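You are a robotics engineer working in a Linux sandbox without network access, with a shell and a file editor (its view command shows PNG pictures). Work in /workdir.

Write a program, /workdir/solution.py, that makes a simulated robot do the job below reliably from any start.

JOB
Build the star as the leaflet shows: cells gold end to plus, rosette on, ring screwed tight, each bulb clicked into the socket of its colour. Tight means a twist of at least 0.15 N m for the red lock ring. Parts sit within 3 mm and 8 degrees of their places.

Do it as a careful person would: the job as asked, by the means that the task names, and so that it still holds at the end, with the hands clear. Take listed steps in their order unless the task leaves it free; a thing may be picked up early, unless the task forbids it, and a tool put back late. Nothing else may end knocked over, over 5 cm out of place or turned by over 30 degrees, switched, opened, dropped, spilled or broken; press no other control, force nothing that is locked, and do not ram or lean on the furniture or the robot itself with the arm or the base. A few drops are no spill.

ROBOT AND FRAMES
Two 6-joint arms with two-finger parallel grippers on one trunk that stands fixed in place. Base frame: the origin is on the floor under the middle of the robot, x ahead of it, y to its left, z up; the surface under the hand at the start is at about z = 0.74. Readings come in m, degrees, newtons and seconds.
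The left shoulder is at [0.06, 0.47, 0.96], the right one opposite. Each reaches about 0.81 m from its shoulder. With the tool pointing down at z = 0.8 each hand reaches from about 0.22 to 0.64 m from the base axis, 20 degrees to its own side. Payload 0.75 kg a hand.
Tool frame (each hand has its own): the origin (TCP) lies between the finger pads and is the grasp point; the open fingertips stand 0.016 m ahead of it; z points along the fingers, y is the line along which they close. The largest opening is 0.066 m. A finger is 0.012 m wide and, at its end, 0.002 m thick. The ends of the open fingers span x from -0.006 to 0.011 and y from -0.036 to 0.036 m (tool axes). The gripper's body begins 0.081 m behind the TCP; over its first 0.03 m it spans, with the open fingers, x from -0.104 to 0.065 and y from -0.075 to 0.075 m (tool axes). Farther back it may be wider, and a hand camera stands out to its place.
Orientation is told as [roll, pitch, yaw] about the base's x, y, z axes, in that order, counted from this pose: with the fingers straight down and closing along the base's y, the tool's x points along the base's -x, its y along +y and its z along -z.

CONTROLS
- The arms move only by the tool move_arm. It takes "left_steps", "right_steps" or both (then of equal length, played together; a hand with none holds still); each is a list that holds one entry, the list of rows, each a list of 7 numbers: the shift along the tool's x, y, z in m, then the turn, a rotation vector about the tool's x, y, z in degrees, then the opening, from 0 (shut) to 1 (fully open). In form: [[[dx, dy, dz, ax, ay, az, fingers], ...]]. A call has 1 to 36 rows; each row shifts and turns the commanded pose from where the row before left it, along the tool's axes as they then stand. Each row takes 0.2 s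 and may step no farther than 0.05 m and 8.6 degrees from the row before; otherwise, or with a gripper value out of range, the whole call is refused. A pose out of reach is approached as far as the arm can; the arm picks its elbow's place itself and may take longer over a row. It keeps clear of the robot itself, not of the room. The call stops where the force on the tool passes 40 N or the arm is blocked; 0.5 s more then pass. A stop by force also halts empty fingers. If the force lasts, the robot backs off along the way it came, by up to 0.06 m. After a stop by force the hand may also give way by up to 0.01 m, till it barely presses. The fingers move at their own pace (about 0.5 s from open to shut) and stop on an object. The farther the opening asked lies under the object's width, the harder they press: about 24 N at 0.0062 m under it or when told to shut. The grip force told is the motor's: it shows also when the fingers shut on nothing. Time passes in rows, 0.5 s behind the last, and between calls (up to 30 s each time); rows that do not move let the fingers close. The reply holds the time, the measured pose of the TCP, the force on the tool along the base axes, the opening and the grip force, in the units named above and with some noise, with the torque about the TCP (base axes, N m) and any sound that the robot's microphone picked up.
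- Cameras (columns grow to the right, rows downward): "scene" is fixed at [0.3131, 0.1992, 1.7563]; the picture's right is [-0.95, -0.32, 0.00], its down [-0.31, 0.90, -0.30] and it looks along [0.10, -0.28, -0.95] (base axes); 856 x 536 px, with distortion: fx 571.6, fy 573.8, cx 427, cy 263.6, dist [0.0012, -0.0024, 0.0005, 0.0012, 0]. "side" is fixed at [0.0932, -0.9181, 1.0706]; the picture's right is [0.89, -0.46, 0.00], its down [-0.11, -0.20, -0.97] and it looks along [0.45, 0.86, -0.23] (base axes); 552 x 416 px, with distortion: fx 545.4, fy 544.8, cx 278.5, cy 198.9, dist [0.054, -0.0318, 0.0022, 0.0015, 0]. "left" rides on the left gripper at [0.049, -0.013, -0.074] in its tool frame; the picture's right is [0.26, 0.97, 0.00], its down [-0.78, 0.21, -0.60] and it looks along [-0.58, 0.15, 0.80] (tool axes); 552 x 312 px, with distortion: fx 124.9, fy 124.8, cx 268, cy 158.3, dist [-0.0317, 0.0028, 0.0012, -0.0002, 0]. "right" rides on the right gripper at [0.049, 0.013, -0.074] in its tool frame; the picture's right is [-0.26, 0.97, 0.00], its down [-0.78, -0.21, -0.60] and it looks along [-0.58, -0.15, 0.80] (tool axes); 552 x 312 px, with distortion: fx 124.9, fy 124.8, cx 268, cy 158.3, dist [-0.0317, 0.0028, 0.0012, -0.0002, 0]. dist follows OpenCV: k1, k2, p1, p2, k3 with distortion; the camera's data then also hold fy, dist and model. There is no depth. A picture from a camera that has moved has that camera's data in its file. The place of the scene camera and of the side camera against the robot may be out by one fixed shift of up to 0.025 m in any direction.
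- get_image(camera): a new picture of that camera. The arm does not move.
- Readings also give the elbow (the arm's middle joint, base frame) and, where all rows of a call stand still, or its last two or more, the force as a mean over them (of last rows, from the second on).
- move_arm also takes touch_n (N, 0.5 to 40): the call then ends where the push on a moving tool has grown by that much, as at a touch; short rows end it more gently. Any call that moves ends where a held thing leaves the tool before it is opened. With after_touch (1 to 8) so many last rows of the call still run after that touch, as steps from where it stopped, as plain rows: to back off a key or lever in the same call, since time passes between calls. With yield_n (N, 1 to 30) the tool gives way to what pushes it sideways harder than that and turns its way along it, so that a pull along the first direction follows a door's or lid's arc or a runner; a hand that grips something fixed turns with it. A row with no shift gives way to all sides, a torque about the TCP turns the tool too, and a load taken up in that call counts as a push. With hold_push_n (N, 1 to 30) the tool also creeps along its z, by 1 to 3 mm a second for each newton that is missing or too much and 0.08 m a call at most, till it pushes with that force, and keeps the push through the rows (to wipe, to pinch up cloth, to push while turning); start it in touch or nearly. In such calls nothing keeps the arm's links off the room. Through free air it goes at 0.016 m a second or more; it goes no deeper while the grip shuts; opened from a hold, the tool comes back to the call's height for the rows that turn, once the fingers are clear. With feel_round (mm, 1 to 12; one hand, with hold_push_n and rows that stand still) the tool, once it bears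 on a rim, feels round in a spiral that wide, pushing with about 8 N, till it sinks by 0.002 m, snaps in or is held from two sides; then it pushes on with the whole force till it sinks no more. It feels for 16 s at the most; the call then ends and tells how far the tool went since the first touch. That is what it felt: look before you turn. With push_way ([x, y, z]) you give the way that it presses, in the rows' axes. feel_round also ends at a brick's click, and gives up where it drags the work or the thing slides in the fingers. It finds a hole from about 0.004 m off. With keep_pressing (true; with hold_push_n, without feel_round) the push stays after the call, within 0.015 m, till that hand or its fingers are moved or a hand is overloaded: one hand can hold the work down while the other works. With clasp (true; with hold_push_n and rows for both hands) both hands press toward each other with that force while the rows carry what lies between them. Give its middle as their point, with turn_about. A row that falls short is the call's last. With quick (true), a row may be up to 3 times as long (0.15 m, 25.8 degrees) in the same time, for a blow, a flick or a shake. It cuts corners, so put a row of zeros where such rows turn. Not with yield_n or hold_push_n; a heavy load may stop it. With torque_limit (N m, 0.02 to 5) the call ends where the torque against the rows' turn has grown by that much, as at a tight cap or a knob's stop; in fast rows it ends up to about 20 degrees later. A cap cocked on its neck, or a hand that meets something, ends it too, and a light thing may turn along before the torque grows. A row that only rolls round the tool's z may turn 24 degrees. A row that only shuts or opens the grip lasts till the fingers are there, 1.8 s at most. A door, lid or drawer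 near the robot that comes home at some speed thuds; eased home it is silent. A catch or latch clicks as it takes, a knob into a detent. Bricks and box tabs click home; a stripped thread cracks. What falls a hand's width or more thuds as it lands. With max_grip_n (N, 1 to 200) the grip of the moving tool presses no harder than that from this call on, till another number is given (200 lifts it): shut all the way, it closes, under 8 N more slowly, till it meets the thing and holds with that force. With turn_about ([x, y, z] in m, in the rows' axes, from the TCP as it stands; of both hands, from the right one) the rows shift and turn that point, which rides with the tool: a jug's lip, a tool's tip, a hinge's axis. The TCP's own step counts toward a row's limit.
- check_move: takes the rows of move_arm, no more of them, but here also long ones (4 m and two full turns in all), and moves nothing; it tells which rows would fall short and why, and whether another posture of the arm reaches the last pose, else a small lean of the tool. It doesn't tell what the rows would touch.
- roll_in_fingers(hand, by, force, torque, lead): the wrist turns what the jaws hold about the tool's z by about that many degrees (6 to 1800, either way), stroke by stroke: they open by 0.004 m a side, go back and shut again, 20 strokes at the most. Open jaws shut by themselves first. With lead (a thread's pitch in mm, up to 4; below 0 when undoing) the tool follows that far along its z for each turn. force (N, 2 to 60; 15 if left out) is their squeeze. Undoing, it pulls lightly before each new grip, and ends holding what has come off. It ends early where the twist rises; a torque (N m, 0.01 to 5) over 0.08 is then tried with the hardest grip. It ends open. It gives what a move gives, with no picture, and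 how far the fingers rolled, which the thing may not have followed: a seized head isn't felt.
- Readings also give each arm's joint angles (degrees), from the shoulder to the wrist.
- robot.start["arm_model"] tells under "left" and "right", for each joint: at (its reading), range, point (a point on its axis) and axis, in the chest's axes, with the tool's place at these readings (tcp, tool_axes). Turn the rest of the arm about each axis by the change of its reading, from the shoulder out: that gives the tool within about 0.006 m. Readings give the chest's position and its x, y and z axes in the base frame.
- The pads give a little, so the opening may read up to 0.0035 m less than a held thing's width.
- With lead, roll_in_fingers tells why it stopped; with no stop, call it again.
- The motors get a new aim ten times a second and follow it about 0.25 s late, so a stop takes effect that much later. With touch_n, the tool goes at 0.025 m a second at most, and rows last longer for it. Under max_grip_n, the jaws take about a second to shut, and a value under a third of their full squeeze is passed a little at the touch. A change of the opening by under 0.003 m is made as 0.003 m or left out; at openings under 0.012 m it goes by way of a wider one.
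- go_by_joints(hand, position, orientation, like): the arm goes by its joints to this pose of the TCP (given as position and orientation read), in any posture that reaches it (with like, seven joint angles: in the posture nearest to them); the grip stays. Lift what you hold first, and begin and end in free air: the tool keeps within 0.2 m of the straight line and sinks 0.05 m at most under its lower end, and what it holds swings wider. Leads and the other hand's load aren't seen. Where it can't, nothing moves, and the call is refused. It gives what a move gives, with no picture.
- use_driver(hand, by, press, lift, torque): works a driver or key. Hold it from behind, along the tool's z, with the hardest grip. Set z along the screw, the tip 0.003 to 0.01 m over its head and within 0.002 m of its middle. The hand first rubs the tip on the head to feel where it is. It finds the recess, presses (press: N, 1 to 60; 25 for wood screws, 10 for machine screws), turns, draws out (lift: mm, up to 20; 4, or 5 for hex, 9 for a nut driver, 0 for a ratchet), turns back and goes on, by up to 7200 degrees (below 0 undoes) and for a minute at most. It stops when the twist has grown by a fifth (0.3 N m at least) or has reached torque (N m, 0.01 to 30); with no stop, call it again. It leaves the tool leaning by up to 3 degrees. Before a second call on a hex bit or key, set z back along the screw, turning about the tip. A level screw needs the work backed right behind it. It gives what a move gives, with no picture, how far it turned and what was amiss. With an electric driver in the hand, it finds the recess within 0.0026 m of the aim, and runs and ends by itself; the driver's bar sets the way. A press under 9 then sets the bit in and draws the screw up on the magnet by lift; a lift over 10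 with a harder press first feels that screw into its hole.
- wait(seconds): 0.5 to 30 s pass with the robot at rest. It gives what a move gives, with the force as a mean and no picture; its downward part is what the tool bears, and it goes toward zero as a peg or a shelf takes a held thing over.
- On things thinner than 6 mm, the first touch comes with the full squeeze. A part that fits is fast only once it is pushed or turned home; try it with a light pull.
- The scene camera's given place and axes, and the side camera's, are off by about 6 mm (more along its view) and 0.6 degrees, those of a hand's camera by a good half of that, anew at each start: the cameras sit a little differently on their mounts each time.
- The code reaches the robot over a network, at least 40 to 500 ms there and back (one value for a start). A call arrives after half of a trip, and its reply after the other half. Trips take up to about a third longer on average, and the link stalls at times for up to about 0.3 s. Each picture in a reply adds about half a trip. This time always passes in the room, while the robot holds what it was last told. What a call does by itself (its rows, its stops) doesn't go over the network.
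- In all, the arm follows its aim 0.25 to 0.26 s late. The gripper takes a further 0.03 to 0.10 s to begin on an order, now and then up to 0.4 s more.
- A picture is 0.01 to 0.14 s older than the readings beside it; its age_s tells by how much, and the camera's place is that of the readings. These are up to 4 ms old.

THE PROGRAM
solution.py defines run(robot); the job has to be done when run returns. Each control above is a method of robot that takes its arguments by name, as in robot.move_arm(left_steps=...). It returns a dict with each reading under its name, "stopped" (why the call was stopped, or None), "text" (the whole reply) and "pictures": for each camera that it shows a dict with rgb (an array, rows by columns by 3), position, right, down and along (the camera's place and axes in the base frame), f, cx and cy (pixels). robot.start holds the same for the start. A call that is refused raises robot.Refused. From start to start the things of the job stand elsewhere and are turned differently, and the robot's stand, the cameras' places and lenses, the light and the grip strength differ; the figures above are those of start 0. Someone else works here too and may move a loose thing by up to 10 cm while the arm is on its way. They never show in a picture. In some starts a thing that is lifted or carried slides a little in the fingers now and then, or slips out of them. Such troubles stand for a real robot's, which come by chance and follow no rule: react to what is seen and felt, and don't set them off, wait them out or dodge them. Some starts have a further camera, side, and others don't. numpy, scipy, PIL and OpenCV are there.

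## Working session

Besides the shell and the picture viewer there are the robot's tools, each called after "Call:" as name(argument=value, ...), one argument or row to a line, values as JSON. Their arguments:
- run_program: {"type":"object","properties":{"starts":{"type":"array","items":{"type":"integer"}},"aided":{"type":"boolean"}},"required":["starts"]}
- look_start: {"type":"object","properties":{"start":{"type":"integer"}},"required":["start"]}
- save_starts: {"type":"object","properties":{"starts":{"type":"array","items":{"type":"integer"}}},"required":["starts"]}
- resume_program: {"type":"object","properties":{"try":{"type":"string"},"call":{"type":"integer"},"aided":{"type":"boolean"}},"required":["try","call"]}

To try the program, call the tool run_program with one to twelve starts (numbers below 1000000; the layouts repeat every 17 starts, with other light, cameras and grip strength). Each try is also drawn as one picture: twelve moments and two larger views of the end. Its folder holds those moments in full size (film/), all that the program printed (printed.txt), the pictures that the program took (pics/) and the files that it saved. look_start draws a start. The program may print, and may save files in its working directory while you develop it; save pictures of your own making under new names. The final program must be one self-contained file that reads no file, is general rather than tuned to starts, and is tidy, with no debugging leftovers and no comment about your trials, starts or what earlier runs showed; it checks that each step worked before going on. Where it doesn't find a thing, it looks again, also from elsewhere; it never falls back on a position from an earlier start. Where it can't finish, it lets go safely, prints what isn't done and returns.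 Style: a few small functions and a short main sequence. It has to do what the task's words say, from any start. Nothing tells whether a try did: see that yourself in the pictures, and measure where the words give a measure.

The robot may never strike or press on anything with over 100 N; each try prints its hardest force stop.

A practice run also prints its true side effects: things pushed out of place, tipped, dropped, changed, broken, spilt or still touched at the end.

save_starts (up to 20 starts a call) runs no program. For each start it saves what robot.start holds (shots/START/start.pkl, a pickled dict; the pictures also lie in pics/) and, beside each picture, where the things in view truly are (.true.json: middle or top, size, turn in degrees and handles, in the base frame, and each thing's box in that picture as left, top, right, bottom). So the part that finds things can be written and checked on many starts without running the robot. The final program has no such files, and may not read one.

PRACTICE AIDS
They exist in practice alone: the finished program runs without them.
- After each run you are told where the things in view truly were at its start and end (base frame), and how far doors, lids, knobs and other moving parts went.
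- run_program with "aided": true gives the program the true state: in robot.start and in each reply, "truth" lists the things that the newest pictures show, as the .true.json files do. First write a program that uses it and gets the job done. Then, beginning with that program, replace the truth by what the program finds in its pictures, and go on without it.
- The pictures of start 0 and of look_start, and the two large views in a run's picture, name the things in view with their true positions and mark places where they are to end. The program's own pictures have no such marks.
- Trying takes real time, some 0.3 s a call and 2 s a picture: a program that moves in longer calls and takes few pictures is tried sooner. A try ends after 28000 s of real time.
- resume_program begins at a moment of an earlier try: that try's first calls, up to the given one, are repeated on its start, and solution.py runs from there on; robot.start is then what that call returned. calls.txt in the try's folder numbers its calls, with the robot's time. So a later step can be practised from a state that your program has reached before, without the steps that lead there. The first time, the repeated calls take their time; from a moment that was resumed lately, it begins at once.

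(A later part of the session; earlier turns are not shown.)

```bash
cd /workdir && cat src/10_geometry.py src/20_vision.py src/30_shapes.py
```

```text
"""Build the pepper-light star: cells, rosette, lock ring, white bulb, coloured bulbs.

The arms are first calibrated on pictures of the star frame. Every part is then
measured with a hand camera before it is gripped, in the fingers and in its seat.
Lengths are in metres, angles in degrees, poses are 4 x 4 matrices.
"""
from collections import namedtuple
from contextlib import suppress
from itertools import product

import cv2
import numpy as np
from numpy.linalg import inv, norm
from scipy.optimize import least_squares
from scipy.spatial.transform import Rotation

UP = np.array([0.0, 0.0, 1.0])
TABLE = 0.74


class Trouble(Exception):
    """A step did not work out."""


# ---------------------------------------------------------------- geometry

def shift(x=0.0, y=0.0, z=0.0):
    pose = np.eye(4)
    pose[:3, 3] = x, y, z
    return pose


def turn(axis, angle):
    i, j = {"x": (1, 2), "y": (2, 0), "z": (0, 1)}[axis]
    pose = np.eye(4)
    pose[i, i] = pose[j, j] = np.cos(np.radians(angle))
    pose[j, i] = np.sin(np.radians(angle))
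    pose[i, j] = -pose[j, i]
    return pose


def from_step(step):
    """The pose of a shift followed by a rotation vector."""
    pose = shift(*step[:3])
    pose[:3, :3] = cv2.Rodrigues(np.radians(np.asarray(step[3:], float)))[0]
    return pose


def to_step(pose):
    return np.r_[pose[:3, 3], Rotation.from_matrix(pose[:3, :3]).as_rotvec(degrees=True)]


def apply(pose, points):
    return np.asarray(points) @ pose[:3, :3].T + pose[:3, 3]


def wrap(angle):
    return (angle + 180) % 360 - 180


def bearing(vector):
    return np.degrees(np.arctan2(vector[1], vector[0]))


def polar(radius, angle, z=0.0):
    angle = np.radians(angle)
    return np.stack(np.broadcast_arrays(radius * np.cos(angle), radius * np.sin(angle), z), -1)


def angle_between(a, b):
    return np.degrees(np.arccos(np.clip(a @ b / norm(a) / norm(b), -1, 1)))


def gap(a, b):
    """The level distance between two poses."""
    return norm(a[:2, 3] - b[:2, 3])


def pointing(point, heading, tilt):
    """The tool at a point, its fingers tilted from straight down toward a heading."""
    return shift(*point) @ turn("z", heading) @ turn("y", 180 - tilt)


# -------------------------------------------------------------- kinematics

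SHOULDER = {"left": np.array([0.06, 0.47, 0.96]), "right": np.array([0.06, -0.47, 0.96])}
UPPER_ARM, ELBOW_KINK, FOREARM, HAND = 0.30585, 11.227, 0.3, 0.1997
JOINT_LOW = np.array([-170, -95, 22, -168, -100, -168])
JOINT_HIGH = np.array([170, 66, 168, 168, 121, 168])


def forward(side, q):
    elbow = shift(*SHOULDER[side]) @ turn("z", q[0]) @ turn("y", q[1] + ELBOW_KINK) @ shift(z=UPPER_ARM)
    wrist = elbow @ turn("y", q[2] - ELBOW_KINK) @ shift(z=FOREARM)
    return wrist @ turn("z", q[3]) @ turn("y", q[4]) @ turn("z", q[5]) @ shift(z=HAND)


def postures(side, pose):
    """The joint angles that give a tool pose, one set for each way the wrist can bend."""
    wrist = pose[:3, 3] - HAND * pose[:3, 2] - SHOULDER[side]
    span = norm(wrist)
    if not 0.05 < span < UPPER_ARM + FOREARM:
        return []
    bend = np.degrees(np.arccos((span**2 - UPPER_ARM**2 - FOREARM**2) / (2 * UPPER_ARM * FOREARM)))
    rise = np.degrees(np.arccos((span**2 + UPPER_ARM**2 - FOREARM**2) / (2 * UPPER_ARM * span)))
    arm = [bearing(wrist), angle_between(wrist, UP) - rise - ELBOW_KINK, bend + ELBOW_KINK]
    rest = (turn("z", arm[0]) @ turn("y", arm[1] + arm[2]))[:3, :3].T @ pose[:3, :3]
    roll, pitch, spin = bearing(rest[:, 2]), angle_between(rest[:, 2], UP), bearing(rest[2] * [-1, 1, 1])
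    return [np.r_[arm, roll, pitch, spin], np.r_[arm, wrap(roll + 180), -pitch, wrap(spin + 180)]]


def jacobian(side, q, point):
    """The shift of a point in the tool's frame, and the tool's turn, for one degree of each joint."""
    here = forward(side, q)
    moved = [forward(side, q + 0.01 * unit) for unit in np.eye(6)]
    return np.array([np.r_[apply(pose, point) - apply(here, point), to_step(pose @ inv(here))[3:]]
                     for pose in moved]).T / 0.01


# ------------------------------------------------------------------ vision

# Hue from, hue span, saturation from and to, and value from and to, with the star's board as white.
COLOURS = {
    "red": (338, 31, 0.45, 1, 0.25, 9),
    "orange": (10, 24, 0.66, 1, 0.4, 9),
    "yellow": (46, 22, 0.5, 1, 0.35, 9),
    "green": (105, 60, 0.45, 1, 0.3, 9),
    "blue": (205, 45, 0.4, 1, 0.2, 9),
    "white": (0, 360, 0, 0.17, 0.66, 9),
    "gold": (32, 15, 0.48, 1, 0.3, 9),
    "brass": (34, 24, 0.33, 1, 0.2, 9),
    "dark green": (70, 120, 0.15, 1, 0, 0.5),
    "black": (0, 360, 0, 0.36, 0, 0.36),
    "dark": (0, 360, 0, 1, 0, 0.5),
    "finger": (0, 360, 0, 1, 0, 0.36),
    "pine": (29, 12, 0.25, 0.52, 0.5, 9),
    "ground": (0, 70, 0.05, 0.7, 0.22, 0.85),
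    "any": (0, 360, 0, 1, 0, 9),
}
Edge = namedtuple("Edge", "inside outside points tangents")
Fit = namedtuple("Fit", "pose weights count share")


def within(hsv, bounds):
    start, span, pale, vivid, dim, bright = np.moveaxis(np.asarray(bounds, np.float32), -1, 0)
    return (((hsv[..., 0] - start) % 360 <= span) & (hsv[..., 1] >= pale) & (hsv[..., 1] <= vivid)
            & (hsv[..., 2] >= dim) & (hsv[..., 2] <= bright))


class View:
    """A picture, its colours balanced, with the camera's pose in the base frame."""

    def __init__(self, picture, pose, white):
        self.picture, self.pose = picture, pose
        self.rgb = (picture["rgb"] / white).astype(np.float32)

    def project(self, points):
        """The pixels of points; far off the picture for those that it does not show."""
        lens, local = self.picture, apply(inv(self.pose), points)
        depth = np.maximum(local[..., 2], 1e-3)
        x, y = local[..., 0] / depth, local[..., 1] / depth
        k1, k2, p1, p2, k3 = lens["dist"]
        r = np.minimum(x * x + y * y, 1.6 * (lens["cx"]**2 + lens["cy"]**2) / lens["f"]**2)
        gain = 1 + r * (k1 + r * (k2 + r * k3))
        u = x * gain + 2 * p1 * x * y + p2 * (r + 2 * x * x)
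        v = y * gain + 2 * p2 * x * y + p1 * (r + 2 * y * y)
        pixels = np.stack([lens["f"] * u + lens["cx"], lens["fy"] * v + lens["cy"]], -1)
        return np.where(local[..., 2:] > 0.01, pixels, -1e4)

    def sample(self, pixels):
        pixels = np.clip(pixels, -1e4, 1e4).astype(np.float32)
        return cv2.remap(self.rgb, pixels[..., 0], pixels[..., 1], cv2.INTER_LINEAR)

    def colours(self, points):
        """Hue, saturation and value at a two-dimensional array of points."""
        return cv2.cvtColor(self.sample(self.project(points)), cv2.COLOR_RGB2HSV)


def camera_pose(picture):
    pose = shift(*picture["position"])
    pose[:3, :3] = Rotation.from_matrix(np.c_[picture["right"], picture["down"], picture["along"]]).as_matrix()
    return pose


def find_edges(view, shape, pose, reach):
    """Search across a shape's outline for the changes of colour that it should show.

    Gives the outline's points, their normals in the picture, the pixels found and which were found.
    """
    edges = shape(apply(inv(pose), view.pose[:3, 3]))
    points, tangents = (np.concatenate([edge[k] for edge in edges]) for k in (2, 3))
    inside, outside = (np.array([[COLOURS[edge[k]]] for edge in edges for _ in edge.points]) for k in (0, 1))
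    pixels = view.project(apply(pose, points))
    along = view.project(apply(pose, points + 1e-5 * tangents / norm(tangents, axis=1)[:, None])) - pixels
    normals = along[:, ::-1] * [-1, 1] / (norm(along, axis=1)[:, None] + 1e-12)
    steps = np.arange(-reach - 2, reach + 2.1, 0.5)
    rgb = view.sample(pixels[:, None] + steps[:, None] * normals[:, None])
    hsv = cv2.cvtColor(rgb, cv2.COLOR_RGB2HSV)
    slope = np.pad(norm(rgb[:, 2:] - rgb[:, :-2], axis=2), ((0, 0), (1, 1)))
    own, other, middle = within(hsv, inside), within(hsv, outside), slope[:, 4:-4]
    fitting = (own[:, :-8] | own[:, 1:-7]) & other[:, 8:] & ~own[:, 8:]
    peak = (middle >= slope[:, 3:-5]) & (middle >= slope[:, 5:-3]) & (middle > 0.045)
    score = fitting * peak * np.sqrt(middle) * np.exp(-(steps[4:-4] / reach)**2)
    near = score.argmax(1)[:, None] + np.arange(2, 7)
    weight = np.take_along_axis(slope, near, 1)
    weight = weight - 0.5 * weight.min(1, keepdims=True) + 1e-9
    offset = (weight * steps[near]).sum(1) / weight.sum(1)
    return points, normals, pixels + offset[:, None] * normals, score.max(1) > 0


def fit(views, shape, guess, spread, reaches=(8, 5, 3, 2)):
    """Move a shape onto its edges in the views; spread tells how far the guess may be off along its axes."""
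    pose, probes = guess, np.diag([1e-5] * 3 + [1e-2] * 3)
    for reach in reaches:
        found = [find_edges(view, shape, pose, reach) for view in views]

        def misses(trial):
            return np.concatenate([((view.project(apply(trial, points[hit])) - pixels[hit]) * normals[hit]).sum(1)
                                   for view, (points, normals, pixels, hit) in zip(views, found)])

        for _ in range(4):
            miss = misses(pose)
            slopes = np.array([(misses(pose @ from_step(probe)) - miss) / probe.sum() for probe in probes]).T
            trust = 1 / (1 + (4 * miss / reach)**2) / (0.4 * reach)**2
            weights = slopes.T @ (slopes * trust[:, None])
            hold = 1 / np.square(spread)
            pull = slopes.T @ (trust * miss) + hold * to_step(inv(guess) @ pose)
            pose = pose @ from_step(-np.linalg.solve(weights + np.diag(hold), pull))
    count = int((np.abs(misses(pose)) < 0.9).sum())
    return Fit(pose, weights, count, count / sum(len(entry[0]) for entry in found))


def rim(inside, outside, radius, z, centre=(0, 0, 0), count=24):
    """A circle about the z axis seen from above; a negative radius makes it the edge of a hole."""
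    angles = np.arange(count) * 360 / count
    return Edge(inside, outside, polar(radius, angles, z) + centre, polar(1, angles + 90))


def flanks(inside, outside, profile, eye):
    """The two sides that an eye sees of a body of revolution, given as pairs of height and radius."""
    heights, radii = np.transpose(profile)
    ends = np.linspace(heights[0], heights[-1], int(np.ptp(heights) / 0.003) + 2)
    z = np.tile((ends[1:] + ends[:-1]) / 2, 2)
    radius, slope = np.interp(z, heights, radii), np.tile(np.diff(np.interp(ends, heights, radii)) / np.diff(ends), 2)
    cosine = (radius + slope * (eye[2] - z)) / (norm(eye[:2]) + 1e-9)
    angles = bearing(eye) + np.degrees(np.arccos(np.clip(cosine, -1, 1))) * np.repeat([1, -1], len(z) // 2)
    points, shown = polar(radius, angles, z), np.abs(cosine) < 1
    return Edge(inside, outside, points[shown], np.cross(polar(1, angles, -slope), points - eye)[shown])


def arc(inside, outside, z, radius, eye, way, end=False):
    """The part of a circle round a body that an eye sees; the inside colour lies that way along z."""
    far = end and (eye[2] - z) * way < 0
    angles = bearing(eye) + 180 * far + np.linspace(-1, 1, int(radius / 0.0015) + 2) * (45 if radius < 0.015 else 80)
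    return Edge(inside, outside, polar(radius, angles, z), polar(-way if far else way, angles + 90))


MAP_CORNER, MAP_SIZE = np.array([0.17, -0.72]), np.array([0.66, 1.44])
TABLE_TINT = np.array([0.59, 0.45, 0.355])


def map_points(z, step):
    """A level grid over the table; rows go along x and columns along y."""
    x, y = (MAP_CORNER[k] + step * np.arange(round(MAP_SIZE[k] / step)) for k in (0, 1))
    return np.stack(np.broadcast_arrays(x[:, None], y, z), -1)


def white_of(picture, pose, cast):
    """The colour of white in a picture: its level from the table, its cast from the star's board if in view."""
    raw = View(picture, pose, 1.0)
    rgb = raw.sample(raw.project(map_points(TABLE, 0.005)[14:-14, 34:-34])).reshape(1, -1, 3)
    hsv = cv2.cvtColor(rgb, cv2.COLOR_RGB2HSV)
    wood = within(hsv, (0, 45, 0.2, 0.7, 45, 255))
    if wood.sum() < 50:
        return 220 * (np.ones(3) if cast is None else cast)
    white = np.median(rgb[wood], 0) / TABLE_TINT
    if cast is not None:
        white = white[0] * cast
    board = within(cv2.cvtColor((rgb / white).astype(np.float32), cv2.COLOR_RGB2HSV), COLOURS["white"])
    board &= rgb.max(2) < 252
    if cast is None and board.sum() > 300:
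        white = white[0] * np.median(rgb[board] / rgb[board][:, :1], 0)
    return white


# ------------------------------------------------------------------ shapes

BOARD, SOCKET_TOP, SHOULDER_TOP, POST_TOP = 0.012, 0.026, 0.034, 0.0614
SOCKET_ANGLE = {"orange": 18, "red": 90, "yellow": 162, "green": 234, "blue": 306}
SOCKETS = {colour: polar(0.113, angle) for colour, angle in SOCKET_ANGLE.items()}
STAR_CORNERS = polar(np.tile([0.1665, 0.0787], 5), 18 + 36 * np.arange(10), BOARD)
BULB_FOOT, BULB_COLLAR = -0.033, -0.0216
GLASS = [(-0.0108, 0.0083), (-0.0075, 0.0102), (-0.0035, 0.0113), (0.001, 0.0115), (0.0055, 0.0112),
         (0.01, 0.01), (0.015, 0.0084), (0.02, 0.0063), (0.0245, 0.0037), (0.027, 0.001)]


def star_shape(eye):
    """The frame has its origin on the table under the post, and its plus marks toward x."""
    edges = []
    for k, (a, b) in enumerate(zip(STAR_CORNERS, np.roll(STAR_CORNERS, -1, 0))):
        parts = np.linspace(0.05, 0.8, 12) if k % 2 else np.linspace(0.2, 0.95, 12)
        edges.append(Edge("white", "ground", a + parts[:, None] * (b - a), np.tile(b - a, (12, 1))))
    for colour, centre in SOCKETS.items():
        edges += [rim(colour, "white", 0.01645, BOARD + 0.0011, centre),
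                  rim(colour, "dark", -0.0058, SOCKET_TOP, centre, 12)]
    return edges + [flanks("dark green", "white", [(0.016, 0.0168), (0.032, 0.0168)], eye),
                    rim("dark green", "white", 0.0168, BOARD),
                    rim("white", "dark", -0.0059, POST_TOP, count=12)]


# Edges of a finger that its camera sees, in mm, with y counted from the tip's inner face.
FINGER_EDGES = np.array([[[-2.9, 0.4, 12.8], [-22.8, 5.6, -45.0]], [[3.0, 0.0, 17.0], [-2.6, 0.1, 14.6]],
                         [[16.4, 17.5, -22.9], [8.6, 3.3, 13.9]], [[13.5, 5.5, -46.3], [17.5, 6.0, -50.6]],
                         [[20.3, 7.3, -53.3], [16.9, 7.6, -55.2]], [[-18.1, 7.2, -59.6], [-18.1, 7.2, -66.4]]])


def finger_shape(opening):
    edges = []
    for side, (ends, count) in product((1, -1), zip(FINGER_EDGES, (14, 3, 12, 4, 3, 4))):
        a, b = (ends / 1000 + [0, opening / 2, 0]) * [1, side, 1]
        edges.append(Edge("finger", "any", np.linspace(a, b, count), np.tile(side * (b - a), (count, 1))))
    return lambda eye: edges


def revolve(profile, centre=(0, 0, 0), step=0.0014):
    """Points all over a body of revolution and its top."""
    corners = np.r_[profile, [[profile[-1][0], 0]]]
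    line = np.concatenate([np.linspace(a, b, int(norm(b - a) / step) + 2) for a, b in zip(corners, corners[1:])])
    return centre + np.concatenate([polar(radius, np.arange(0, 360, np.degrees(step / (radius + step))), z)
                                    for z, radius in line])


def block(xs, ys, zs, step):
    """Points all over the faces of a box."""
    points = np.stack(np.meshgrid(*[np.linspace(a, b, int((b - a) / step) + 2) for a, b in (xs, ys, zs)]), -1)
    points = points.reshape(-1, 3)
    return points[((points == points.min(0)) | (points == points.max(0))).any(1)]


def star_points():
    flat = block((-0.17, 0.17), (-0.17, 0.17), (BOARD, BOARD), 0.0014)
    outline = STAR_CORNERS[:, :2].astype(np.float32)
    board = flat[[cv2.pointPolygonTest(outline, (x, y), False) > 0 for x, y, _ in flat.tolist()]]
    clips = [block(sorted([0.016 * end, 0.03 * end]), (y - 0.01, y + 0.01), (0.026, 0.026), 0.0014)
             for end, y in product((1, -1), (0.04, -0.04))]
    return np.concatenate([board, *clips, revolve([(SHOULDER_TOP, 0.0168)]), revolve([(POST_TOP, 0.013)])]
                          + [revolve([(0.014, 0.0165), (0.014, 0.011), (SOCKET_TOP, 0.011)], centre)
                             for centre in SOCKETS.values()])


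def finger_points():
    """The outside of the finger at +y, with y counted from its tip's inner face."""
    points = []
    for back in np.r_[0:0.03:0.003, 0.03:0.1:0.007]:
        wide = min(back, 0.07)
        points.append(block((-0.002 - 0.33 * wide, 0.008 + 0.25 * wide), (0.09 * wide, 0.0025 + 0.39 * back),
                            (0.016 - back,) * 2, 0.005 + back / 5))
    return np.unique(np.concatenate(points), axis=0)


STAR_POINTS, FINGER_POINTS = star_points(), finger_points()
# The rail, the hand camera, the block opposite it and the wrist.
HAND_POINTS = np.concatenate([block((-0.035, 0.035), (-0.075, 0.075), (-0.12, -0.081), 0.016),
                              block((0.035, 0.064), (-0.028, 0.028), (-0.1, -0.071), 0.014),
                              block((-0.104, -0.035), (-0.03, 0.03), (-0.14, -0.092), 0.016),
                              block((-0.045, 0.045), (-0.04, 0.04), (-0.23, -0.12), 0.022)])


class Thing:
    """Something on the table: its edges as a function of the eye, points on its surface and its pose.

    The fingers grip it across a width and stay above a floor; enough is the share of its edges that proves it.
    """

    def __init__(self, name, shape, points, enough, width=0.0, floor=0.0):
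        self.name, self.shape, self.points, self.enough = name, shape, points, enough
        self.width, self.floor, self.pose = width, floor, None


class Block(Thing):
    """A block of pine that is only in the way."""

    def __init__(self, name, length, breadth, height):
        self.corners = np.array([[1, 1, 2], [-1, 1, 2], [-1, -1, 2], [1, -1, 2]]) * [length, breadth, height] / 2
        edges = [Edge("pine", "any", np.linspace(a, b, 14)[1:-1], np.tile(b - a, (12, 1)))
                 for a, b in zip(self.corners, np.roll(self.corners, -1, 0))]
        super().__init__(name, lambda eye: edges, block(*self.corners[[2, 0]].T, 0.0014), 0.4)


class Part(Thing):
    """A body of revolution about z: bands of one colour each, as pairs of height and radius.

    Its rests are the poses, above the table's origin, in which it may be found. In the star's
    frame it belongs at its seat, and first meets the star that much higher, at its entry.
    """

    def __init__(self, name, bands, rests, seat, entry, width, floor, bore=0.0):
        self.bands, self.rests, self.seat, self.entry, self.bore = bands, rests, seat, entry, bore
        self.profile, self.seated = np.concatenate([profile for _, profile in bands]), False
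        super().__init__(name, self.edges, revolve(self.profile), 0.45, width, floor)

    def edges(self, eye):
        (first, _), (last, _) = self.bands[0], self.bands[-1]
        edges = [flanks(colour, "any", profile, eye) for colour, profile in self.bands]
        edges += [arc(above, below, *profile[0], eye, 1)
                  for (below, _), (above, profile) in zip(self.bands, self.bands[1:])]
        edges += [arc(first, "any", *self.profile[0], eye, 1, True), arc(last, "any", *self.profile[-1], eye, -1, True)]
        if self.bore:
            edges.append(rim(last, "any", -self.bore, self.profile[-1, 0]))
        elif angle_between(eye, UP) < 25:
            edges = [edges[len(self.bands) - 1], rim(last, "any", *self.profile[self.profile[:, 1].argmax(), ::-1])]
        if self.profile[0, 1] > 0.03:
            edges = [rim(first, "any", *self.profile[0, ::-1], count=60), edges[-1]]
        return edges


def lying(height, dip=0):
    return shift(z=TABLE + height) @ turn("y", 90 + dip)


def make_cell(y):
    bands = [("black", [(-0.025, 0.007), (0.0085, 0.007)]), ("gold", [(0.0085, 0.007), (0.0245, 0.007)])]
    return Part("cell", bands, [lying(0.007)], shift(0, y, 0.021) @ turn("y", 90), 0.012, 0.014, -0.0055)


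def make_rosette():
    bands = [("gold", [(0.004, 0.061), (0.005, 0.0223), (0.013, 0.0223)])]
    return Part("rosette", bands, [shift(z=TABLE)], shift(z=SHOULDER_TOP), 0.0275, 0.0446, 0.005, 0.0127)


def make_ring():
    bands = [("red", [(0, 0.0202), (0.013, 0.0202)])]
    return Part("ring", bands, [shift(z=TABLE)], shift(z=SHOULDER_TOP + 0.013), 0.0145, 0.0404, 0.0015, 0.0128)


def make_bulb(colour):
    bands = [("brass", [(BULB_FOOT, 0.0047), (-0.031, 0.0052), (BULB_COLLAR, 0.0052)]),
             ("dark green", [(BULB_COLLAR, 0.0085), (GLASS[0][0], 0.0085)]), (colour, GLASS)]
    mouth = POST_TOP * UP if colour == "white" else SOCKETS[colour] + SOCKET_TOP * UP
    return Part(f"{colour} bulb", bands, [lying(0.0115, 5), shift(z=TABLE + 0.04)], shift(*mouth - BULB_COLLAR * UP),
                BULB_COLLAR - BULB_FOOT, 0.023, -0.012)
```

```bash
cd /workdir && cat src/40_finding.py src/50_arm.py
```

```text
# ----------------------------------------------------------------- finding

def is_lying(pose):
    return abs(pose[2, 2]) < 0.7


def slack(pose, level=0.008, height=0.0005, dip=0.2):
    """How far a thing at rest may be from a guess, along and about its own axes."""
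    return (height, level, level, 10, dip, 0.01) if is_lying(pose) else (level, level, height, dip, dip, 4)


def measure(views, thing, guess, **doubts):
    """The pose of a thing that should be near a guess; None if the views do not show it there."""
    if guess is None:
        return None
    found = fit(views, thing.shape, guess, slack(guess, **doubts))
    return found.pose if found.share > thing.enough else None


def match_outline(view, colour, corners, yaws):
    """The level pose in which an outline best covers a patch of one colour."""
    step, half = 0.004, 46
    patch = within(view.colours(map_points(TABLE + corners[0, 2], step)), COLOURS[colour]).astype(np.float32)
    matches = []
    for yaw in yaws:
        pixels = np.round(apply(turn("z", yaw), corners)[:, 1::-1] / step + half).astype(np.int32)
        body = cv2.fillPoly(np.zeros((2 * half + 1,) * 2, np.float32), [pixels], 1)
        mask = 2.5 * body - 1.5 * cv2.dilate(body, np.ones((13, 13)))
        match = cv2.filter2D(patch, -1, mask, borderType=cv2.BORDER_CONSTANT) / body.sum()
        matches.append((match.max(), yaw, *MAP_CORNER + step * np.array(np.unravel_index(match.argmax(), match.shape))))
    _, yaw, x, y = max(matches)
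    return shift(x, y, TABLE) @ turn("z", yaw)


def guess_star(view):
    """Match the star's white outline, then turn it by the colours of the sockets."""
    outline = match_outline(view, "white", STAR_CORNERS, range(0, 72, 6))
    disc = polar(np.array([[0.008], [0.013]]), np.arange(0, 360, 30), BOARD)
    return max((outline @ turn("z", 72 * k) for k in range(5)),
               key=lambda pose: sum(within(view.colours(apply(pose, disc + centre)), COLOURS[colour]).sum()
                                    for colour, centre in SOCKETS.items()))


def stencils(part, pose, step):
    """For each colour of a part seen from above: where it should be, less where it should not, and its weight."""
    half = int((np.abs(part.profile).max() + 0.008) / step)
    x, y = np.mgrid[-half:half + 1, -half:half + 1] * step
    if is_lying(pose):
        along, across = x * pose[0, 2] + y * pose[1, 2], np.abs(x * pose[1, 2] - y * pose[0, 2])
        areas = [(colour, across < np.interp(along, *np.transpose(profile), 0, 0)) for colour, profile in part.bands]
    else:
        areas = [(part.bands[-1][0], (np.hypot(x, y) >= part.bore) & (np.hypot(x, y) < part.profile[:, 1].max()))]
    body = np.any([area for _, area in areas], 0).astype(np.uint8)
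    around = cv2.dilate(body, np.ones((7, 7))) > cv2.dilate(body, np.ones((3, 3)))
    for colour, area in areas:
        beside = around & (cv2.dilate(area.astype(np.uint8), np.ones((7, 7))) > 0)
        yield colour, (area / area.sum() - beside / beside.sum()).astype(np.float32), area.sum() / body.sum()


def spot(view, part, taken=(), near=None, step=0.002):
    """Search the table, or the part of it near a point, for a part; taken lists points and radii to leave out."""
    guesses = []
    for rest in part.rests:
        points = map_points(rest[2, 3] + part.profile[-1, 0] * bool(part.bore), step)
        if near is not None:
            x, y = np.clip(((near[:2] - MAP_CORNER) / step).astype(int), 0, np.array(points.shape[:2]) - 1)
            points = points[max(x - 95, 0):x + 95, max(y - 95, 0):y + 95]
        hsv, free = view.colours(points), points[..., 0] < 0.8
        for point, radius in taken:
            free &= norm(points[..., :2] - point[:2], axis=2) > radius
        masks = {colour: within(hsv, COLOURS[colour]).astype(np.float32) for colour, _ in part.bands}
        matches = []
        for yaw in range(0, 360, 15 if is_lying(rest) else 360):
            pose = turn("z", yaw) @ rest
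            match = free * np.prod([np.maximum(cv2.filter2D(masks[colour], -1, stencil), 0.03)**weight
                                    for colour, stencil, weight in stencils(part, pose, step)], 0)
            matches.append((match.max(), shift(*points.reshape(-1, 3)[match.argmax(), :2]) @ pose))
        guesses.append(max(matches, key=lambda entry: entry[0]))
    fits = [fit([view], part.shape, guess, slack(guess)) for score, guess in guesses if score > 0.4]
    best = max(fits, key=lambda found: found.share, default=None)
    return best.pose if best and best.share > 0.4 else None


def find(view, thing, taken=(), near=None, **doubts):
    """The pose of a thing where it was last seen, else wherever the view shows it; None if it does not."""
    pose = measure([view], thing, thing.pose, **doubts)
    if pose is not None:
        return pose
    if isinstance(thing, Part):
        return spot(view, thing, taken, near)
    if isinstance(thing, Block):
        return measure([view], thing, match_outline(view, "pine", thing.corners, range(0, 180, 6)))
    return measure([view], thing, guess_star(view), **doubts)

# -------------------------------------------------------------------- arms

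FULL_OPENING = 0.066
TRAVEL_HEIGHT = 0.865
# How far each joint rests from its aim after turning backward (row 0) or forward (row 1),
# and how much farther for each metre by which the hand's weight acts on it.
LAGS = np.array([[0.17, 0.38, 0.23, 0.06, 0.24, 0.15], [-0.15, -0.37, -0.3, -0.18, -0.23, -0.14]])
SAGS = np.array([[0, 4.4, 1.9, 0, 2.7, 0], [0, 1.2, 1.2, 0, 2.4, 0]])
# Points of the gripper that may hang lowest.
HAND_CORNERS = np.array([[0, 0, 0.016], [0.065, 0, -0.081], [-0.104, 0, -0.094], [0, 0.075, -0.081], [0, -0.075, -0.081]])


def between(a, b, part):
    step = to_step(inv(a) @ b)
    return a @ from_step(part * step)


def row_count(a, b, stride, swing=6.0):
    step = to_step(inv(a) @ b)
    return int(max(norm(step[:3]) / stride, norm(step[3:]) / swing)) + 1


class Arm:
    """One arm: its calibration, its camera and moves that make up for the friction in its joints.

    Joint angles here are true ones, the readings plus the calibrated offsets.
    """

    def __init__(self, robot, side):
        self.robot, self.side, self.reply = robot, side, robot.start
        self.offsets, self.mount_error, self.cast = np.zeros(6), np.zeros(6), None
        self.command = self.read_pose()
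        self.mount = inv(self.command) @ camera_pose(robot.start["pictures"][side])
        self.read_q = self.aim = self.read_joints(self.command)
        self.opening, self.corners = FULL_OPENING, HAND_CORNERS

    def reading(self, name):
        return self.reply[f"{self.side}_{name}"]

    def read_pose(self):
        roll, pitch, yaw = self.reading("orientation")
        return (shift(*self.reading("position")) @ turn("z", yaw) @ turn("y", pitch) @ turn("x", roll)
                @ turn("y", 180))

    def read_joints(self, pose, doubt=0.04):
        """The joint readings, made finer by the tool pose read with them."""
        q = np.delete(self.reading("joint angles"), 2) * ([-1, 1, 1, -1, 1, -1] if self.side == "left" else 1)
        scale = np.repeat([1e-4, 0.05], 3)
        for _ in range(1 if doubt < 0.1 else 2):
            here = forward(self.side, q)
            miss = np.r_[pose[:3, 3] - here[:3, 3], to_step(pose @ inv(here))[3:]] / scale
            slopes = jacobian(self.side, q, np.zeros(3)) / scale[:, None]
            q = q + np.linalg.solve(slopes.T @ slopes + np.eye(6) / doubt**2, slopes.T @ miss)
        return q

    @property
    def q(self):
        return self.read_q + self.offsets

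    @property
    def pose(self):
        return forward(self.side, self.q)

    def camera(self, tool):
        return tool @ self.mount @ from_step(self.mount_error)

    def look(self):
        picture = self.robot.get_image(camera=self.side)["pictures"][self.side]
        self.read_q = self.read_joints(camera_pose(picture) @ inv(self.mount), 0.5)
        pose = self.camera(self.pose)
        return View(picture, pose, white_of(picture, pose, self.cast))

    def find_mount(self):
        """Tell from the outline of the fingers how the camera truly sits on the hand."""
        view = self.look()
        view.pose = self.mount
        found = fit([view], finger_shape(self.reading("opening")), np.eye(4), (0.003, 0.003, 0.004, 0.3, 0.3, 0.3),
                    (16, 10, 6, 4, 2))
        self.mount_error = to_step(inv(self.mount) @ inv(found.pose) @ self.mount)
        return found.count > 45

    def solve(self, pose, near=None):
        """Joint angles for a pose with the wrist well bent, or the nearest to given ones; None if out of reach."""
        options = [q for q in postures(self.side, pose)
                   if np.all((q - self.offsets > JOINT_LOW - (near is not None) * 4)
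                             & (q - self.offsets < JOINT_HIGH + (near is not None) * 4))]
        if near is not None:
            return min(options, key=lambda q: np.abs(q - near).sum(), default=None)
        return next((q for q in options if q[4] > 20), None)

    def take(self, reply):
        self.reply = reply
        self.read_q = self.read_joints(self.read_pose())
        if "commanded pose is now" in (reply["stopped"] or ""):
            self.command, self.aim = self.read_pose(), self.read_q

    def send(self, aims, **options):
        """Play a list of motor aims as rows; tells whether they ran to their end."""
        rows = []
        for aim in aims:
            start, end = self.command, forward(self.side, aim)
            count = row_count(start, end, 0.048, 8.4)
            step = to_step(inv(start) @ between(start, end, 1 / count))
            for k in range(1, count + 1):
                pose = between(start, end, k / count)
                rows.append([*to_step(inv(self.command) @ pose).tolist(), self.opening / FULL_OPENING])
                self.command = pose
            self.aim = aim
        for first in range(0, len(rows), 36):
            self.take(self.robot.move_arm(**{f"{self.side}_steps": [rows[first:first + 36]]}, **options))
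            if self.reply["stopped"]:
                return False
        return True

    def follow(self, path, hold=1, **options):
        """Go through joint angles, each joint aiming ahead by its lag; one that stays aims between its lags."""
        aims, last, ways = [], self.q, np.full(6, 0.5)
        for q in path:
            turning = np.abs(q - last) > 0.02
            ways, last = np.where(turning, q > last, ways), np.where(turning, q, last)
            back, ahead = LAGS - SAGS * np.degrees(jacobian(self.side, q, [0, 0, -0.12])[2])
            aims.append(last - self.offsets - back - ways * (ahead - back))
        return self.send(aims + aims[-1:] * hold, **options)

    def line(self, goal, stride=0.008):
        """Go straight to a pose."""
        start, path = self.pose, [self.q]
        count = row_count(start, goal, stride)
        for k in range(1, count + 1):
            path.append(self.solve(between(start, goal, k / count), path[-1]))
            if path[-1] is None:
                raise Trouble(f"the {self.side} hand cannot reach a pose")
        if not self.follow(path[1:]):
            raise Trouble(f"the {self.side} hand was {self.reply['stopped']}")

    def descend(self, goal, point, heights, way=UP):
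        """Come down to a pose in stages, each aiming off by what a point of the tool has missed so far."""
        miss = np.zeros(3)
        for height in heights:
            stage = shift(*height * way) @ goal
            self.line(shift(*-miss) @ stage, 0.004)
            miss += 0.8 * np.clip(apply(self.pose, point) - apply(stage, point), -0.005, 0.005)

    def press(self, force, **options):
        """Go down until the tool bears with a force; tells whether something snapped in."""
        self.send([self.aim] * 3, hold_push_n=force, push_way=(-self.command[2, :3]).tolist(), **options)
        return "snap" in self.reply["text"]

    def raised(self, q, height):
        """The same tool attitude with the whole gripper above a height, as far as the arm reaches."""
        pose = forward(self.side, q)
        rise = max(0.0, height - apply(pose, self.corners)[:, 2].min())
        inward = (SHOULDER[self.side] - pose[:3, 3]) * [1, 1, 0]
        for draw in np.arange(0, 0.2, 0.02):
            higher = self.solve(shift(*(rise * UP + draw * inward)) @ pose, q)
            if higher is not None:
                return higher
        return q

    def sweep(self, a, b, stride=0.035):
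        count = max(row_count(forward(self.side, a), forward(self.side, b), stride), int(np.abs(b - a).max() / 7) + 1)
        return [a + (b - a) * k / count for k in range(1, count + 1)]

    def travel(self, goal, height=TRAVEL_HEIGHT):
        """Rise, swing over and come down to a pose."""
        end = self.solve(goal)
        if end is None:
            raise Trouble(f"the {self.side} hand cannot reach a pose")
        up, over = self.raised(self.q, height), self.raised(end, height)
        path = (self.sweep(self.q, up) + [self.raised(q, height) for q in self.sweep(up, over)]
                + self.sweep(over, end, 0.025))
        if not self.follow(path, hold=2):
            raise Trouble(f"the {self.side} hand was {self.reply['stopped']}")
        self.anchor()

    def fingers(self, opening, **options):
        self.opening = opening
        self.send([self.aim], **options)
        return self.reading("opening")

    def park(self):
        sign = np.sign(SHOULDER[self.side][1])
        rest = pointing([0.25, 0.6 * sign, 1.0], 35 * sign, 0)
        if gap(self.pose, rest) > 0.03:
            self.travel(rest)

    def anchor(self):
        """Command the present aim as an absolute pose, since the small errors of rows add up."""
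        angles = Rotation.from_matrix((self.command @ turn("y", 180))[:3, :3]).as_euler("xyz", degrees=True)
        with suppress(self.robot.Refused):
            self.take(self.robot.go_by_joints(hand=self.side, position=self.command[:3, 3].tolist(),
                                              orientation=angles.tolist(), like=self.reading("joint angles")))


# ------------------------------------------------------------- calibration

Sighting = namedtuple("Sighting", "arm session read_q seen root")


def sight_star(arm, session, guess):
    """Measure the star in the hand camera's frame; None if it cannot be made out."""
    view = arm.look()
    loose = (0.02, 0.02, 0.015, 5, 5, 6)
    found = fit([view], star_shape, guess, loose, (10, 7, 4, 3, 2))
    if found.count < 150:
        other = fit([view], star_shape, guess_star(view), loose, (10, 7, 7, 4, 3, 2))
        found = max(found, other, key=lambda entry: entry.count)
    if found.count < 100:
        return None
    if arm.cast is None:
        white = white_of(view.picture, view.pose, None)
        arm.cast = white / white[0]
    covariance = inv(found.weights + np.diag(1 / np.square(loose))) + np.diag(np.repeat([0.0005, 0.1], 3)**2)
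    return Sighting(arm, session, arm.read_q, inv(view.pose) @ found.pose, np.linalg.cholesky(inv(covariance)).T)


def calibrate(arms, sightings, stars):
    """Fit joint offsets and camera mounts so that all sightings of a session agree; gives the stars' poses."""
    spread = np.r_[np.tile([2, 0.5, 0.5, 4, 2, 4, 0.0005, 0.0005, 0.0007, 0.2, 0.2, 0.2], 2), 0.002,
                   np.tile([0.1, 0.1, 30], len(stars))]
    mounts = [arm.mount_error for arm in arms]

    def unpack(values):
        values = values * spread
        for k, arm in enumerate(arms):
            arm.offsets, arm.mount_error = values[12 * k:12 * k + 6], mounts[k] + values[12 * k + 6:12 * k + 12]
        return [shift(star[0, 3] + x, star[1, 3] + y, TABLE + values[24]) @ turn("z", bearing(star[:, 0]) + yaw)
                for star, (x, y, yaw) in zip(stars, values[25:].reshape(-1, 3))]

    def misses(values):
        poses = unpack(values)
        return np.concatenate([values] + [
            root @ to_step(inv(arm.camera(forward(arm.side, q + arm.offsets)) @ seen) @ poses[session])
            for arm, session, q, seen, root in sightings])

    rough = least_squares(misses, np.zeros(len(spread)), max_nfev=6)
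    return unpack(least_squares(misses, rough.x, loss="soft_l1", f_scale=2, max_nfev=10).x)
```

```bash
cd /workdir && cat src/60_planning.py src/70_bench.py
```

```text
# ---------------------------------------------------------------- planning

GRID = 0.002
# The point of the tool that is brought to a part's axis, and how much wider than the part the fingers open.
PINCH, PLAY = np.array([0.003, 0, 0.008]), 0.012
Grasp = namedtuple("Grasp", "cost arm attitude width")
Plan = namedtuple("Plan", "cost grasp target")


def cell_of(points):
    index = np.round((points[..., :2] - MAP_CORNER) / GRID).astype(int)
    return tuple(np.clip(index[..., k], 0, round(MAP_SIZE[k] / GRID) - 1) for k in (0, 1))


def widen(heights, margin):
    return cv2.dilate(heights, cv2.getStructuringElement(cv2.MORPH_ELLIPSE, (2 * round(margin / GRID) + 1,) * 2))


class Relief:
    """The heights of the table, the robot's stand, the leaflet and some things, to tell where there is room."""

    def __init__(self, things):
        x = map_points(0, GRID)[..., 0]
        self.heights = np.select([x < 0.205, x > 0.79], [0.845, 1.0], TABLE).astype(np.float32)
        for thing in things:
            points = apply(thing.pose, thing.points)
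            np.maximum.at(self.heights, cell_of(points), points[:, 2].astype(np.float32))
        self.widened = [widen(self.heights, margin) for margin in (0.002, 0.006, 0.012)]

    def room(self, points, level):
        return (points[:, 2] - self.widened[level][cell_of(points)]).min()

    def crowding(self, tool, opening):
        """0 where the hand has ample room, 1 or 2 where it has less and infinity where it does not fit."""
        finger = FINGER_POINTS + [0, opening / 2, 0]
        fingers, body = apply(tool, np.r_[finger, finger * [1, -1, 1]]), apply(tool, HAND_POINTS)
        fingers[:, 2] = np.maximum(fingers[:, 2], TABLE + 0.002)
        if self.room(fingers, 0) < 0.001 or self.room(body, 1) < 0.005:
            return np.inf
        return int(self.room(fingers, 1) < 0.001) + int(self.room(body, 2) < 0.01)


def strain(arm, tool):
    """How near a pose is to the arm's limits; infinity if it, or the way down to it, is beyond them."""
    q = arm.solve(tool)
    if q is None or arm.solve(shift(z=0.04) @ tool, q) is None:
        return np.inf
    spare = np.minimum(q - arm.offsets - JOINT_LOW, JOINT_HIGH - q + arm.offsets)
    return 2 * (np.maximum(0, 1 - spare / [10, 12, 20, 25, 10, 25])**2).sum() + max(0, 1 - (q[4] - 20) / 15)**2


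def way_up(tool):
    """The direction nearest to straight up that runs along the finger pads."""
    way = UP - tool[2, 1] * tool[:3, 1]
    return way / norm(way)


def grip_pose(thing, attitude, width):
    """The tool's pose on a thing, with the open fingertips just off its floor, and how far that raised it.

    The attitude is a heading, counted from a lying thing's axis, a tilt toward it and a lean to the side.
    """
    heading, tilt, lean = attitude
    pose, flat = thing.pose, is_lying(thing.pose)
    centre = pose[:3, 3] + max(thing.floor, 0) * UP
    floor = pose[2, 3] + (max(thing.floor, -thing.width / 2) if flat else thing.floor)
    heading += bearing(pose[:, 2]) * flat
    tool = shift(*centre) @ turn("z", heading) @ turn("x", lean) @ turn("y", 180 - tilt) @ shift(*-PINCH)
    tips = np.array(list(product((-0.002, 0.008), np.array([-1, 1]) * (width + PLAY + 0.005) / 2, [0.016])))
    rise = max(0, floor + 0.0015 - apply(tool, tips)[:, 2].min()) / way_up(tool)[2]
    return shift(*rise * way_up(tool)) @ tool, rise * flat


def grasps(arms, thing, relief):
    """The ways to grip a thing where it rests, best first."""
    ways = [((heading, tilt, 0), thing.width, 0) for heading in range(0, 360, 20) for tilt in (0, 15, 25, 35, 45)]
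    if is_lying(thing.pose):
        ways = [((end + skew, tilt, lean), thing.width, (skew / 12)**2 + (lean / 15)**2) for end, skew, tilt, lean
                in product((0, 180), (0, -18, 18), (-45, -40, -35, -30, -15, 0, 15, 30, 45), range(-30, 31, 10))]
        if thing.name == "cell":
            ways += [((side, tilt, 0), 0.05, 3) for side in (-90, 90) for tilt in (0, 15, 25, 35, 45)]
    found = []
    for attitude, width, cost in ways:
        tool, rise = grip_pose(thing, attitude, width)
        for arm in arms if rise < 0.0065 else ():
            total = cost + (attitude[1] / 50)**2 + (rise / 0.004)**2 + strain(arm, tool)
            if total < np.inf:
                found.append(Grasp(total + relief.crowding(tool, width + PLAY), arm, attitude, width))
    return sorted((grasp for grasp in found if grasp.cost < np.inf), key=lambda grasp: grasp.cost)


def placing(arm, held, width, target, relief, spins=range(0, 360, 6)):
    """The cost of the best way to put a held part at a target, and the target spun about its axis for it."""
    best = np.inf, target
    for spin in spins:
        tool = target @ turn("z", spin) @ inv(held)
        cost = (angle_between(tool[:3, 2], -UP) / 50)**2 + (tool[2, 1] / 0.25)**2
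        if cost < min(best[0], 6) and cost + strain(arm, tool) < best[0]:
            cost += strain(arm, tool) + relief.crowding(tool, width + 0.006)
            best = min(best, (cost, target @ turn("z", spin)), key=lambda entry: entry[0])
    return best


def plan_move(options, thing, target, relief, **limits):
    """The best of some grasps for taking a thing to a target; None if none of them will do."""
    best, known = Plan(np.inf, None, None), {}
    for grasp in options:
        if grasp.cost >= best.cost:
            break
        held = inv(grip_pose(thing, grasp.attitude, grasp.width)[0]) @ thing.pose
        key = grasp.arm, grasp.width, *np.round(held[:3, 2], 2)
        if key not in known:
            known[key] = placing(grasp.arm, held, grasp.width, target, relief, **limits)[0]
        if grasp.cost + known[key] < best.cost:
            best = Plan(grasp.cost + known[key], grasp, target)
    return best if best.grasp else None


def free_rests(part, relief, arm, avoid=None):
    """Poses in which a part could be laid down, those with most room and well within an arm's reach first."""
    points = map_points(TABLE, 0.03).reshape(-1, 3)
    clear = cv2.distanceTransform((relief.heights < TABLE + 0.002).astype(np.uint8), cv2.DIST_L2, 3)[cell_of(points)]
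    room = clear * GRID - np.abs(part.profile).max()
    reach = norm(points[:, :2] - SHOULDER[arm.side][:2], axis=1)
    usable = (room > 0.012) & (reach > 0.24) & (reach < 0.56) & (np.abs(points[:, 1]) < 0.56)
    if avoid is not None:
        usable &= norm(points[:, :2] - avoid[:2, 3], axis=1) > 0.19 + np.abs(part.profile).max()
    cost = np.abs(reach - 0.4) - 2 * np.minimum(room, 0.05) + 0.2 * norm(points - part.pose[:3, 3], axis=1)
    for point in points[usable][np.argsort(cost[usable])][:12]:
        inward = bearing(SHOULDER[arm.side] - point)
        for yaw in (0, 30, -30, 60, -60, 90, -90, 135, -135, 180) if is_lying(part.rests[0]) else (0,):
            yield shift(*point[:2]) @ turn("z", inward + yaw) @ part.rests[0]


# ------------------------------------------------------------------- bench

# Poses from which a hand camera is calibrated: distance short of the star, heading, tilt, roll and height.
LOOKOUTS = [(0, 0, 25, 0, 0.93), (0, 30, 10, -60, 0.9), (0.17, 20, 50, 0, 0.88), (0.2, -15, 30, 20, 0.95),
            (0, -35, 35, 0, 0.88), (0, -30, 10, 60, 0.9)]
AFAR = {"level": 0.02, "height": 0.02, "dip": 0.6}


class Bench:
    """The robot and what it knows of the things on the table."""

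    def __init__(self, robot):
        self.robot, self.arms = robot, [Arm(robot, side) for side in SHOULDER]
        self.star = Thing("star frame", star_shape, STAR_POINTS, 0.25, 0.026, SHOULDER_TOP + 0.001)
        self.blocks = [Block("bulb holder", 0.19, 0.11, 0.018), Block("cell rest", 0.07, 0.084, 0.008)]
        self.cells, self.rosette, self.ring = [make_cell(0.04), make_cell(-0.04)], make_rosette(), make_ring()
        self.bulbs = [make_bulb(colour) for colour in ("white", *SOCKETS)]
        self.parts = [*self.cells, self.rosette, self.ring, *self.bulbs]
        self.scene_pose = camera_pose(robot.start["pictures"]["scene"])
        self.sightings, self.stars = [], []

    def set_star(self, pose):
        self.star.pose = pose
        for part in self.parts:
            part.pose = pose @ part.seat if part.seated else part.pose

    def relief(self, *without):
        return Relief([thing for thing in [self.star, *self.blocks, *self.parts]
                       if thing.pose is not None and thing not in without])

    def taken(self, part):
        """Points and radii where something else might be mistaken for a part."""
        return ([(apply(self.star.pose, centre), 0.018) for centre in SOCKETS.values()]
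                + [(self.star.pose[:3, 3], 0.062)]
                + [(other.pose[:3, 3], 0.012) for other in self.parts if other is not part and other.pose is not None])

    def overview(self):
        """Move both arms aside, and find the star in a picture of the scene camera."""
        for arm in self.arms:
            arm.park()
        for _ in range(3):
            picture = self.robot.get_image(camera="scene")["pictures"]["scene"]
            view = View(picture, self.scene_pose, white_of(picture, self.scene_pose, None))
            pose = find(view, self.star, **AFAR)
            if pose is not None:
                self.set_star(pose)
                return view
        raise Trouble("the star frame is not to be seen")

    def calibrate(self):
        """Look at the star from several sides with both hands; then bring the scene camera into line."""
        for _ in range(3):
            self.overview()
            before, sightings = self.star.pose, []
            for arm in self.arms:
                outward = bearing(before[:3, 3] - SHOULDER[arm.side])
                for short, heading, tilt, roll, height in LOOKOUTS:
                    poses = (pointing(before[:3, 3] * [1, 1, 0] - polar(short + more, outward, -height),
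                                      outward + heading, tilt) @ turn("z", roll) for more in np.arange(0, 0.3, 0.02))
                    pose = next((pose for pose in poses if arm.solve(pose) is not None), None)
                    if pose is not None:
                        arm.travel(pose)
                        sightings.append(sight_star(arm, len(self.stars), before))
                arm.park()
            self.overview()
            sightings = [sighting for sighting in sightings if sighting]
            if gap(before, self.star.pose) < 0.003 and len(sightings) >= 8:
                self.sightings += sightings
                self.stars = calibrate(self.arms, self.sightings, self.stars + [before])
                self.scene_pose = self.stars[-1] @ inv(self.star.pose) @ self.scene_pose
                return self.set_star(self.stars[-1])
        raise Trouble("the hand cameras could not be calibrated")

    def survey(self):
        """Bring the poses of all loose things up to date; those not seen become None."""
        view = self.overview()
        for thing in self.blocks:
            thing.pose = find(view, thing)
        loose = [part for part in self.parts if not part.seated]
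        for part in loose:
            part.pose = measure([view], part, part.pose)
        for part in loose:
            if part.pose is None:
                part.pose = spot(view, part, self.taken(part))

    def search(self, part):
        """Look for a part from above with the hand cameras."""
        for arm in self.arms:
            for reach, heading in ((0.45, -55), (0.45, -25), (0.4, 5), (0.3, -80)):
                heading *= np.sign(SHOULDER[arm.side][1])
                arm.travel(pointing(SHOULDER[arm.side] + polar(reach, heading, 0.04), heading, 0))
                part.pose = spot(arm.look(), part, self.taken(part))
                if part.pose is not None:
                    return
            arm.park()
        raise Trouble(f"the {part.name} is not to be seen")


# ---------------------------------------------------------------- handling

def has_moved(before, after):
    return gap(before, after) > 0.012 or angle_between(before[:3, 2], after[:3, 2]) > 15


def in_hand(arm, view, thing, held):
    """The pose of a held thing in the tool's frame, measured anew; None if it cannot be made out."""
    found = fit([view], thing.shape, arm.pose @ held, (0.002, 0.002, 0.002, 3, 3, 3), (12, 8, 5, 3, 2))
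    return inv(arm.pose) @ found.pose if found.share > 0.8 * thing.enough else None


def squared(held):
    """A pose in the tool's frame after the pads have centred the thing and brought its axis into line."""
    axis = held[:3, 2] * ([0, 1, 0] if abs(held[1, 2]) > 0.7 else [1, 0, 1])
    pose = from_step([0, 0, 0, *np.degrees(np.cross(held[:3, 2], axis / norm(axis)))]) @ held
    pose[:3, 3] = held[:3, 3] * [1, 0, 1]
    return pose


def pick(bench, thing, grasp):
    """Grip a thing and lift it; gives its pose in the tool's frame."""
    arm, planned = grasp.arm, thing.pose
    for other in bench.arms:
        if other is not arm:
            other.park()
    tool = grip_pose(thing, grasp.attitude, grasp.width)[0]
    arm.fingers(min(FULL_OPENING, grasp.width + PLAY))
    arm.travel(shift(*0.04 * way_up(tool)) @ tool)
    thing.pose = find(arm.look(), thing, bench.taken(thing), planned[:3, 3], height=0.003, dip=1)
    if thing.pose is None or has_moved(planned, thing.pose):
        raise Trouble(f"the {thing.name} is not where it was")
    tool = grip_pose(thing, grasp.attitude, grasp.width)[0]
    arm.descend(tool, PINCH, (0.026, 0.016, 0.007, 0), way_up(tool))
    note('down', thing.name, mm(to_step(inv(planned) @ thing.pose)), err(arm, tool, PINCH))
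    held = squared(inv(arm.pose) @ thing.pose)
    if abs(arm.fingers(0) - grasp.width + 0.0015) > 0.004:
        raise Trouble(f"the fingers shut to {arm.reading('opening')} m on the {thing.name}")
    arm.corners = np.r_[HAND_CORNERS, apply(held, thing.points[::50])]
    arm.line(shift(*0.035 * way_up(tool)) @ arm.pose)
    check_grip(arm, thing, grasp.width)
    seen = in_hand(arm, arm.look(), thing, held)
    return held if seen is None else seen


def check_grip(arm, thing, width):
    if arm.reading("opening") < width - 0.006:
        raise Trouble(f"the {thing.name} slipped from the fingers")


def release(arm, width):
    """Open the fingers a little and draw the hand up and away."""
    arm.fingers(min(FULL_OPENING, width + 0.006))
    arm.corners = HAND_CORNERS
    arm.line(shift(*0.035 * way_up(arm.pose)) @ arm.pose)


def set_down(arm, thing, held, width, target, height=TRAVEL_HEIGHT):
    """Carry a held thing to a place on the table and leave it there."""
    arm.travel(shift(z=0.03) @ target @ inv(held), height)
    check_grip(arm, thing, width)
    arm.descend(target @ inv(held), held[:3, 3], (0.018, 0.008, 0))
    thing.pose = arm.pose @ held
    release(arm, width)


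def insert(bench, part, grasp, held, relief, force):
    """Bring a held part over its seat, measure both and push it home; tells whether it snapped in."""
    arm, star = grasp.arm, bench.star
    cost, target = placing(arm, held, grasp.width, star.pose @ part.seat, relief)
    if cost == np.inf:
        raise Trouble(f"the hand has no room to fit the {part.name}")
    seat, planned = inv(star.pose) @ target, star.pose
    arm.travel(shift(z=part.entry + 0.025) @ target @ inv(held))
    check_grip(arm, part, grasp.width)
    view = arm.look()
    pose = find(view, star, level=0.006, height=0.003, dip=0.5)
    if pose is None or has_moved(planned, pose):
        raise Trouble("the star frame is not where it was")
    bench.set_star(pose)
    seen = in_hand(arm, view, part, held)
    note('hover', part.name, mm(to_step(inv(planned) @ pose)), seen is not None and mm(to_step(inv(held) @ seen)))
    goal = pose @ seat @ inv(held)
    foot = apply(held, [0, 0, 0 if is_lying(seat) else part.profile[0, 0]])
    arm.descend(shift(z=part.entry) @ goal, foot, (0.015, 0.009, 0.003))
    note('settled', err(arm, goal, foot), mm(to_step(inv(goal) @ arm.pose))[3:])
    snapped = arm.press(force, feel_round=5)
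    note('pressed', err(arm, goal, foot), heard(arm))
    part.pose = arm.pose @ held
    return snapped
```

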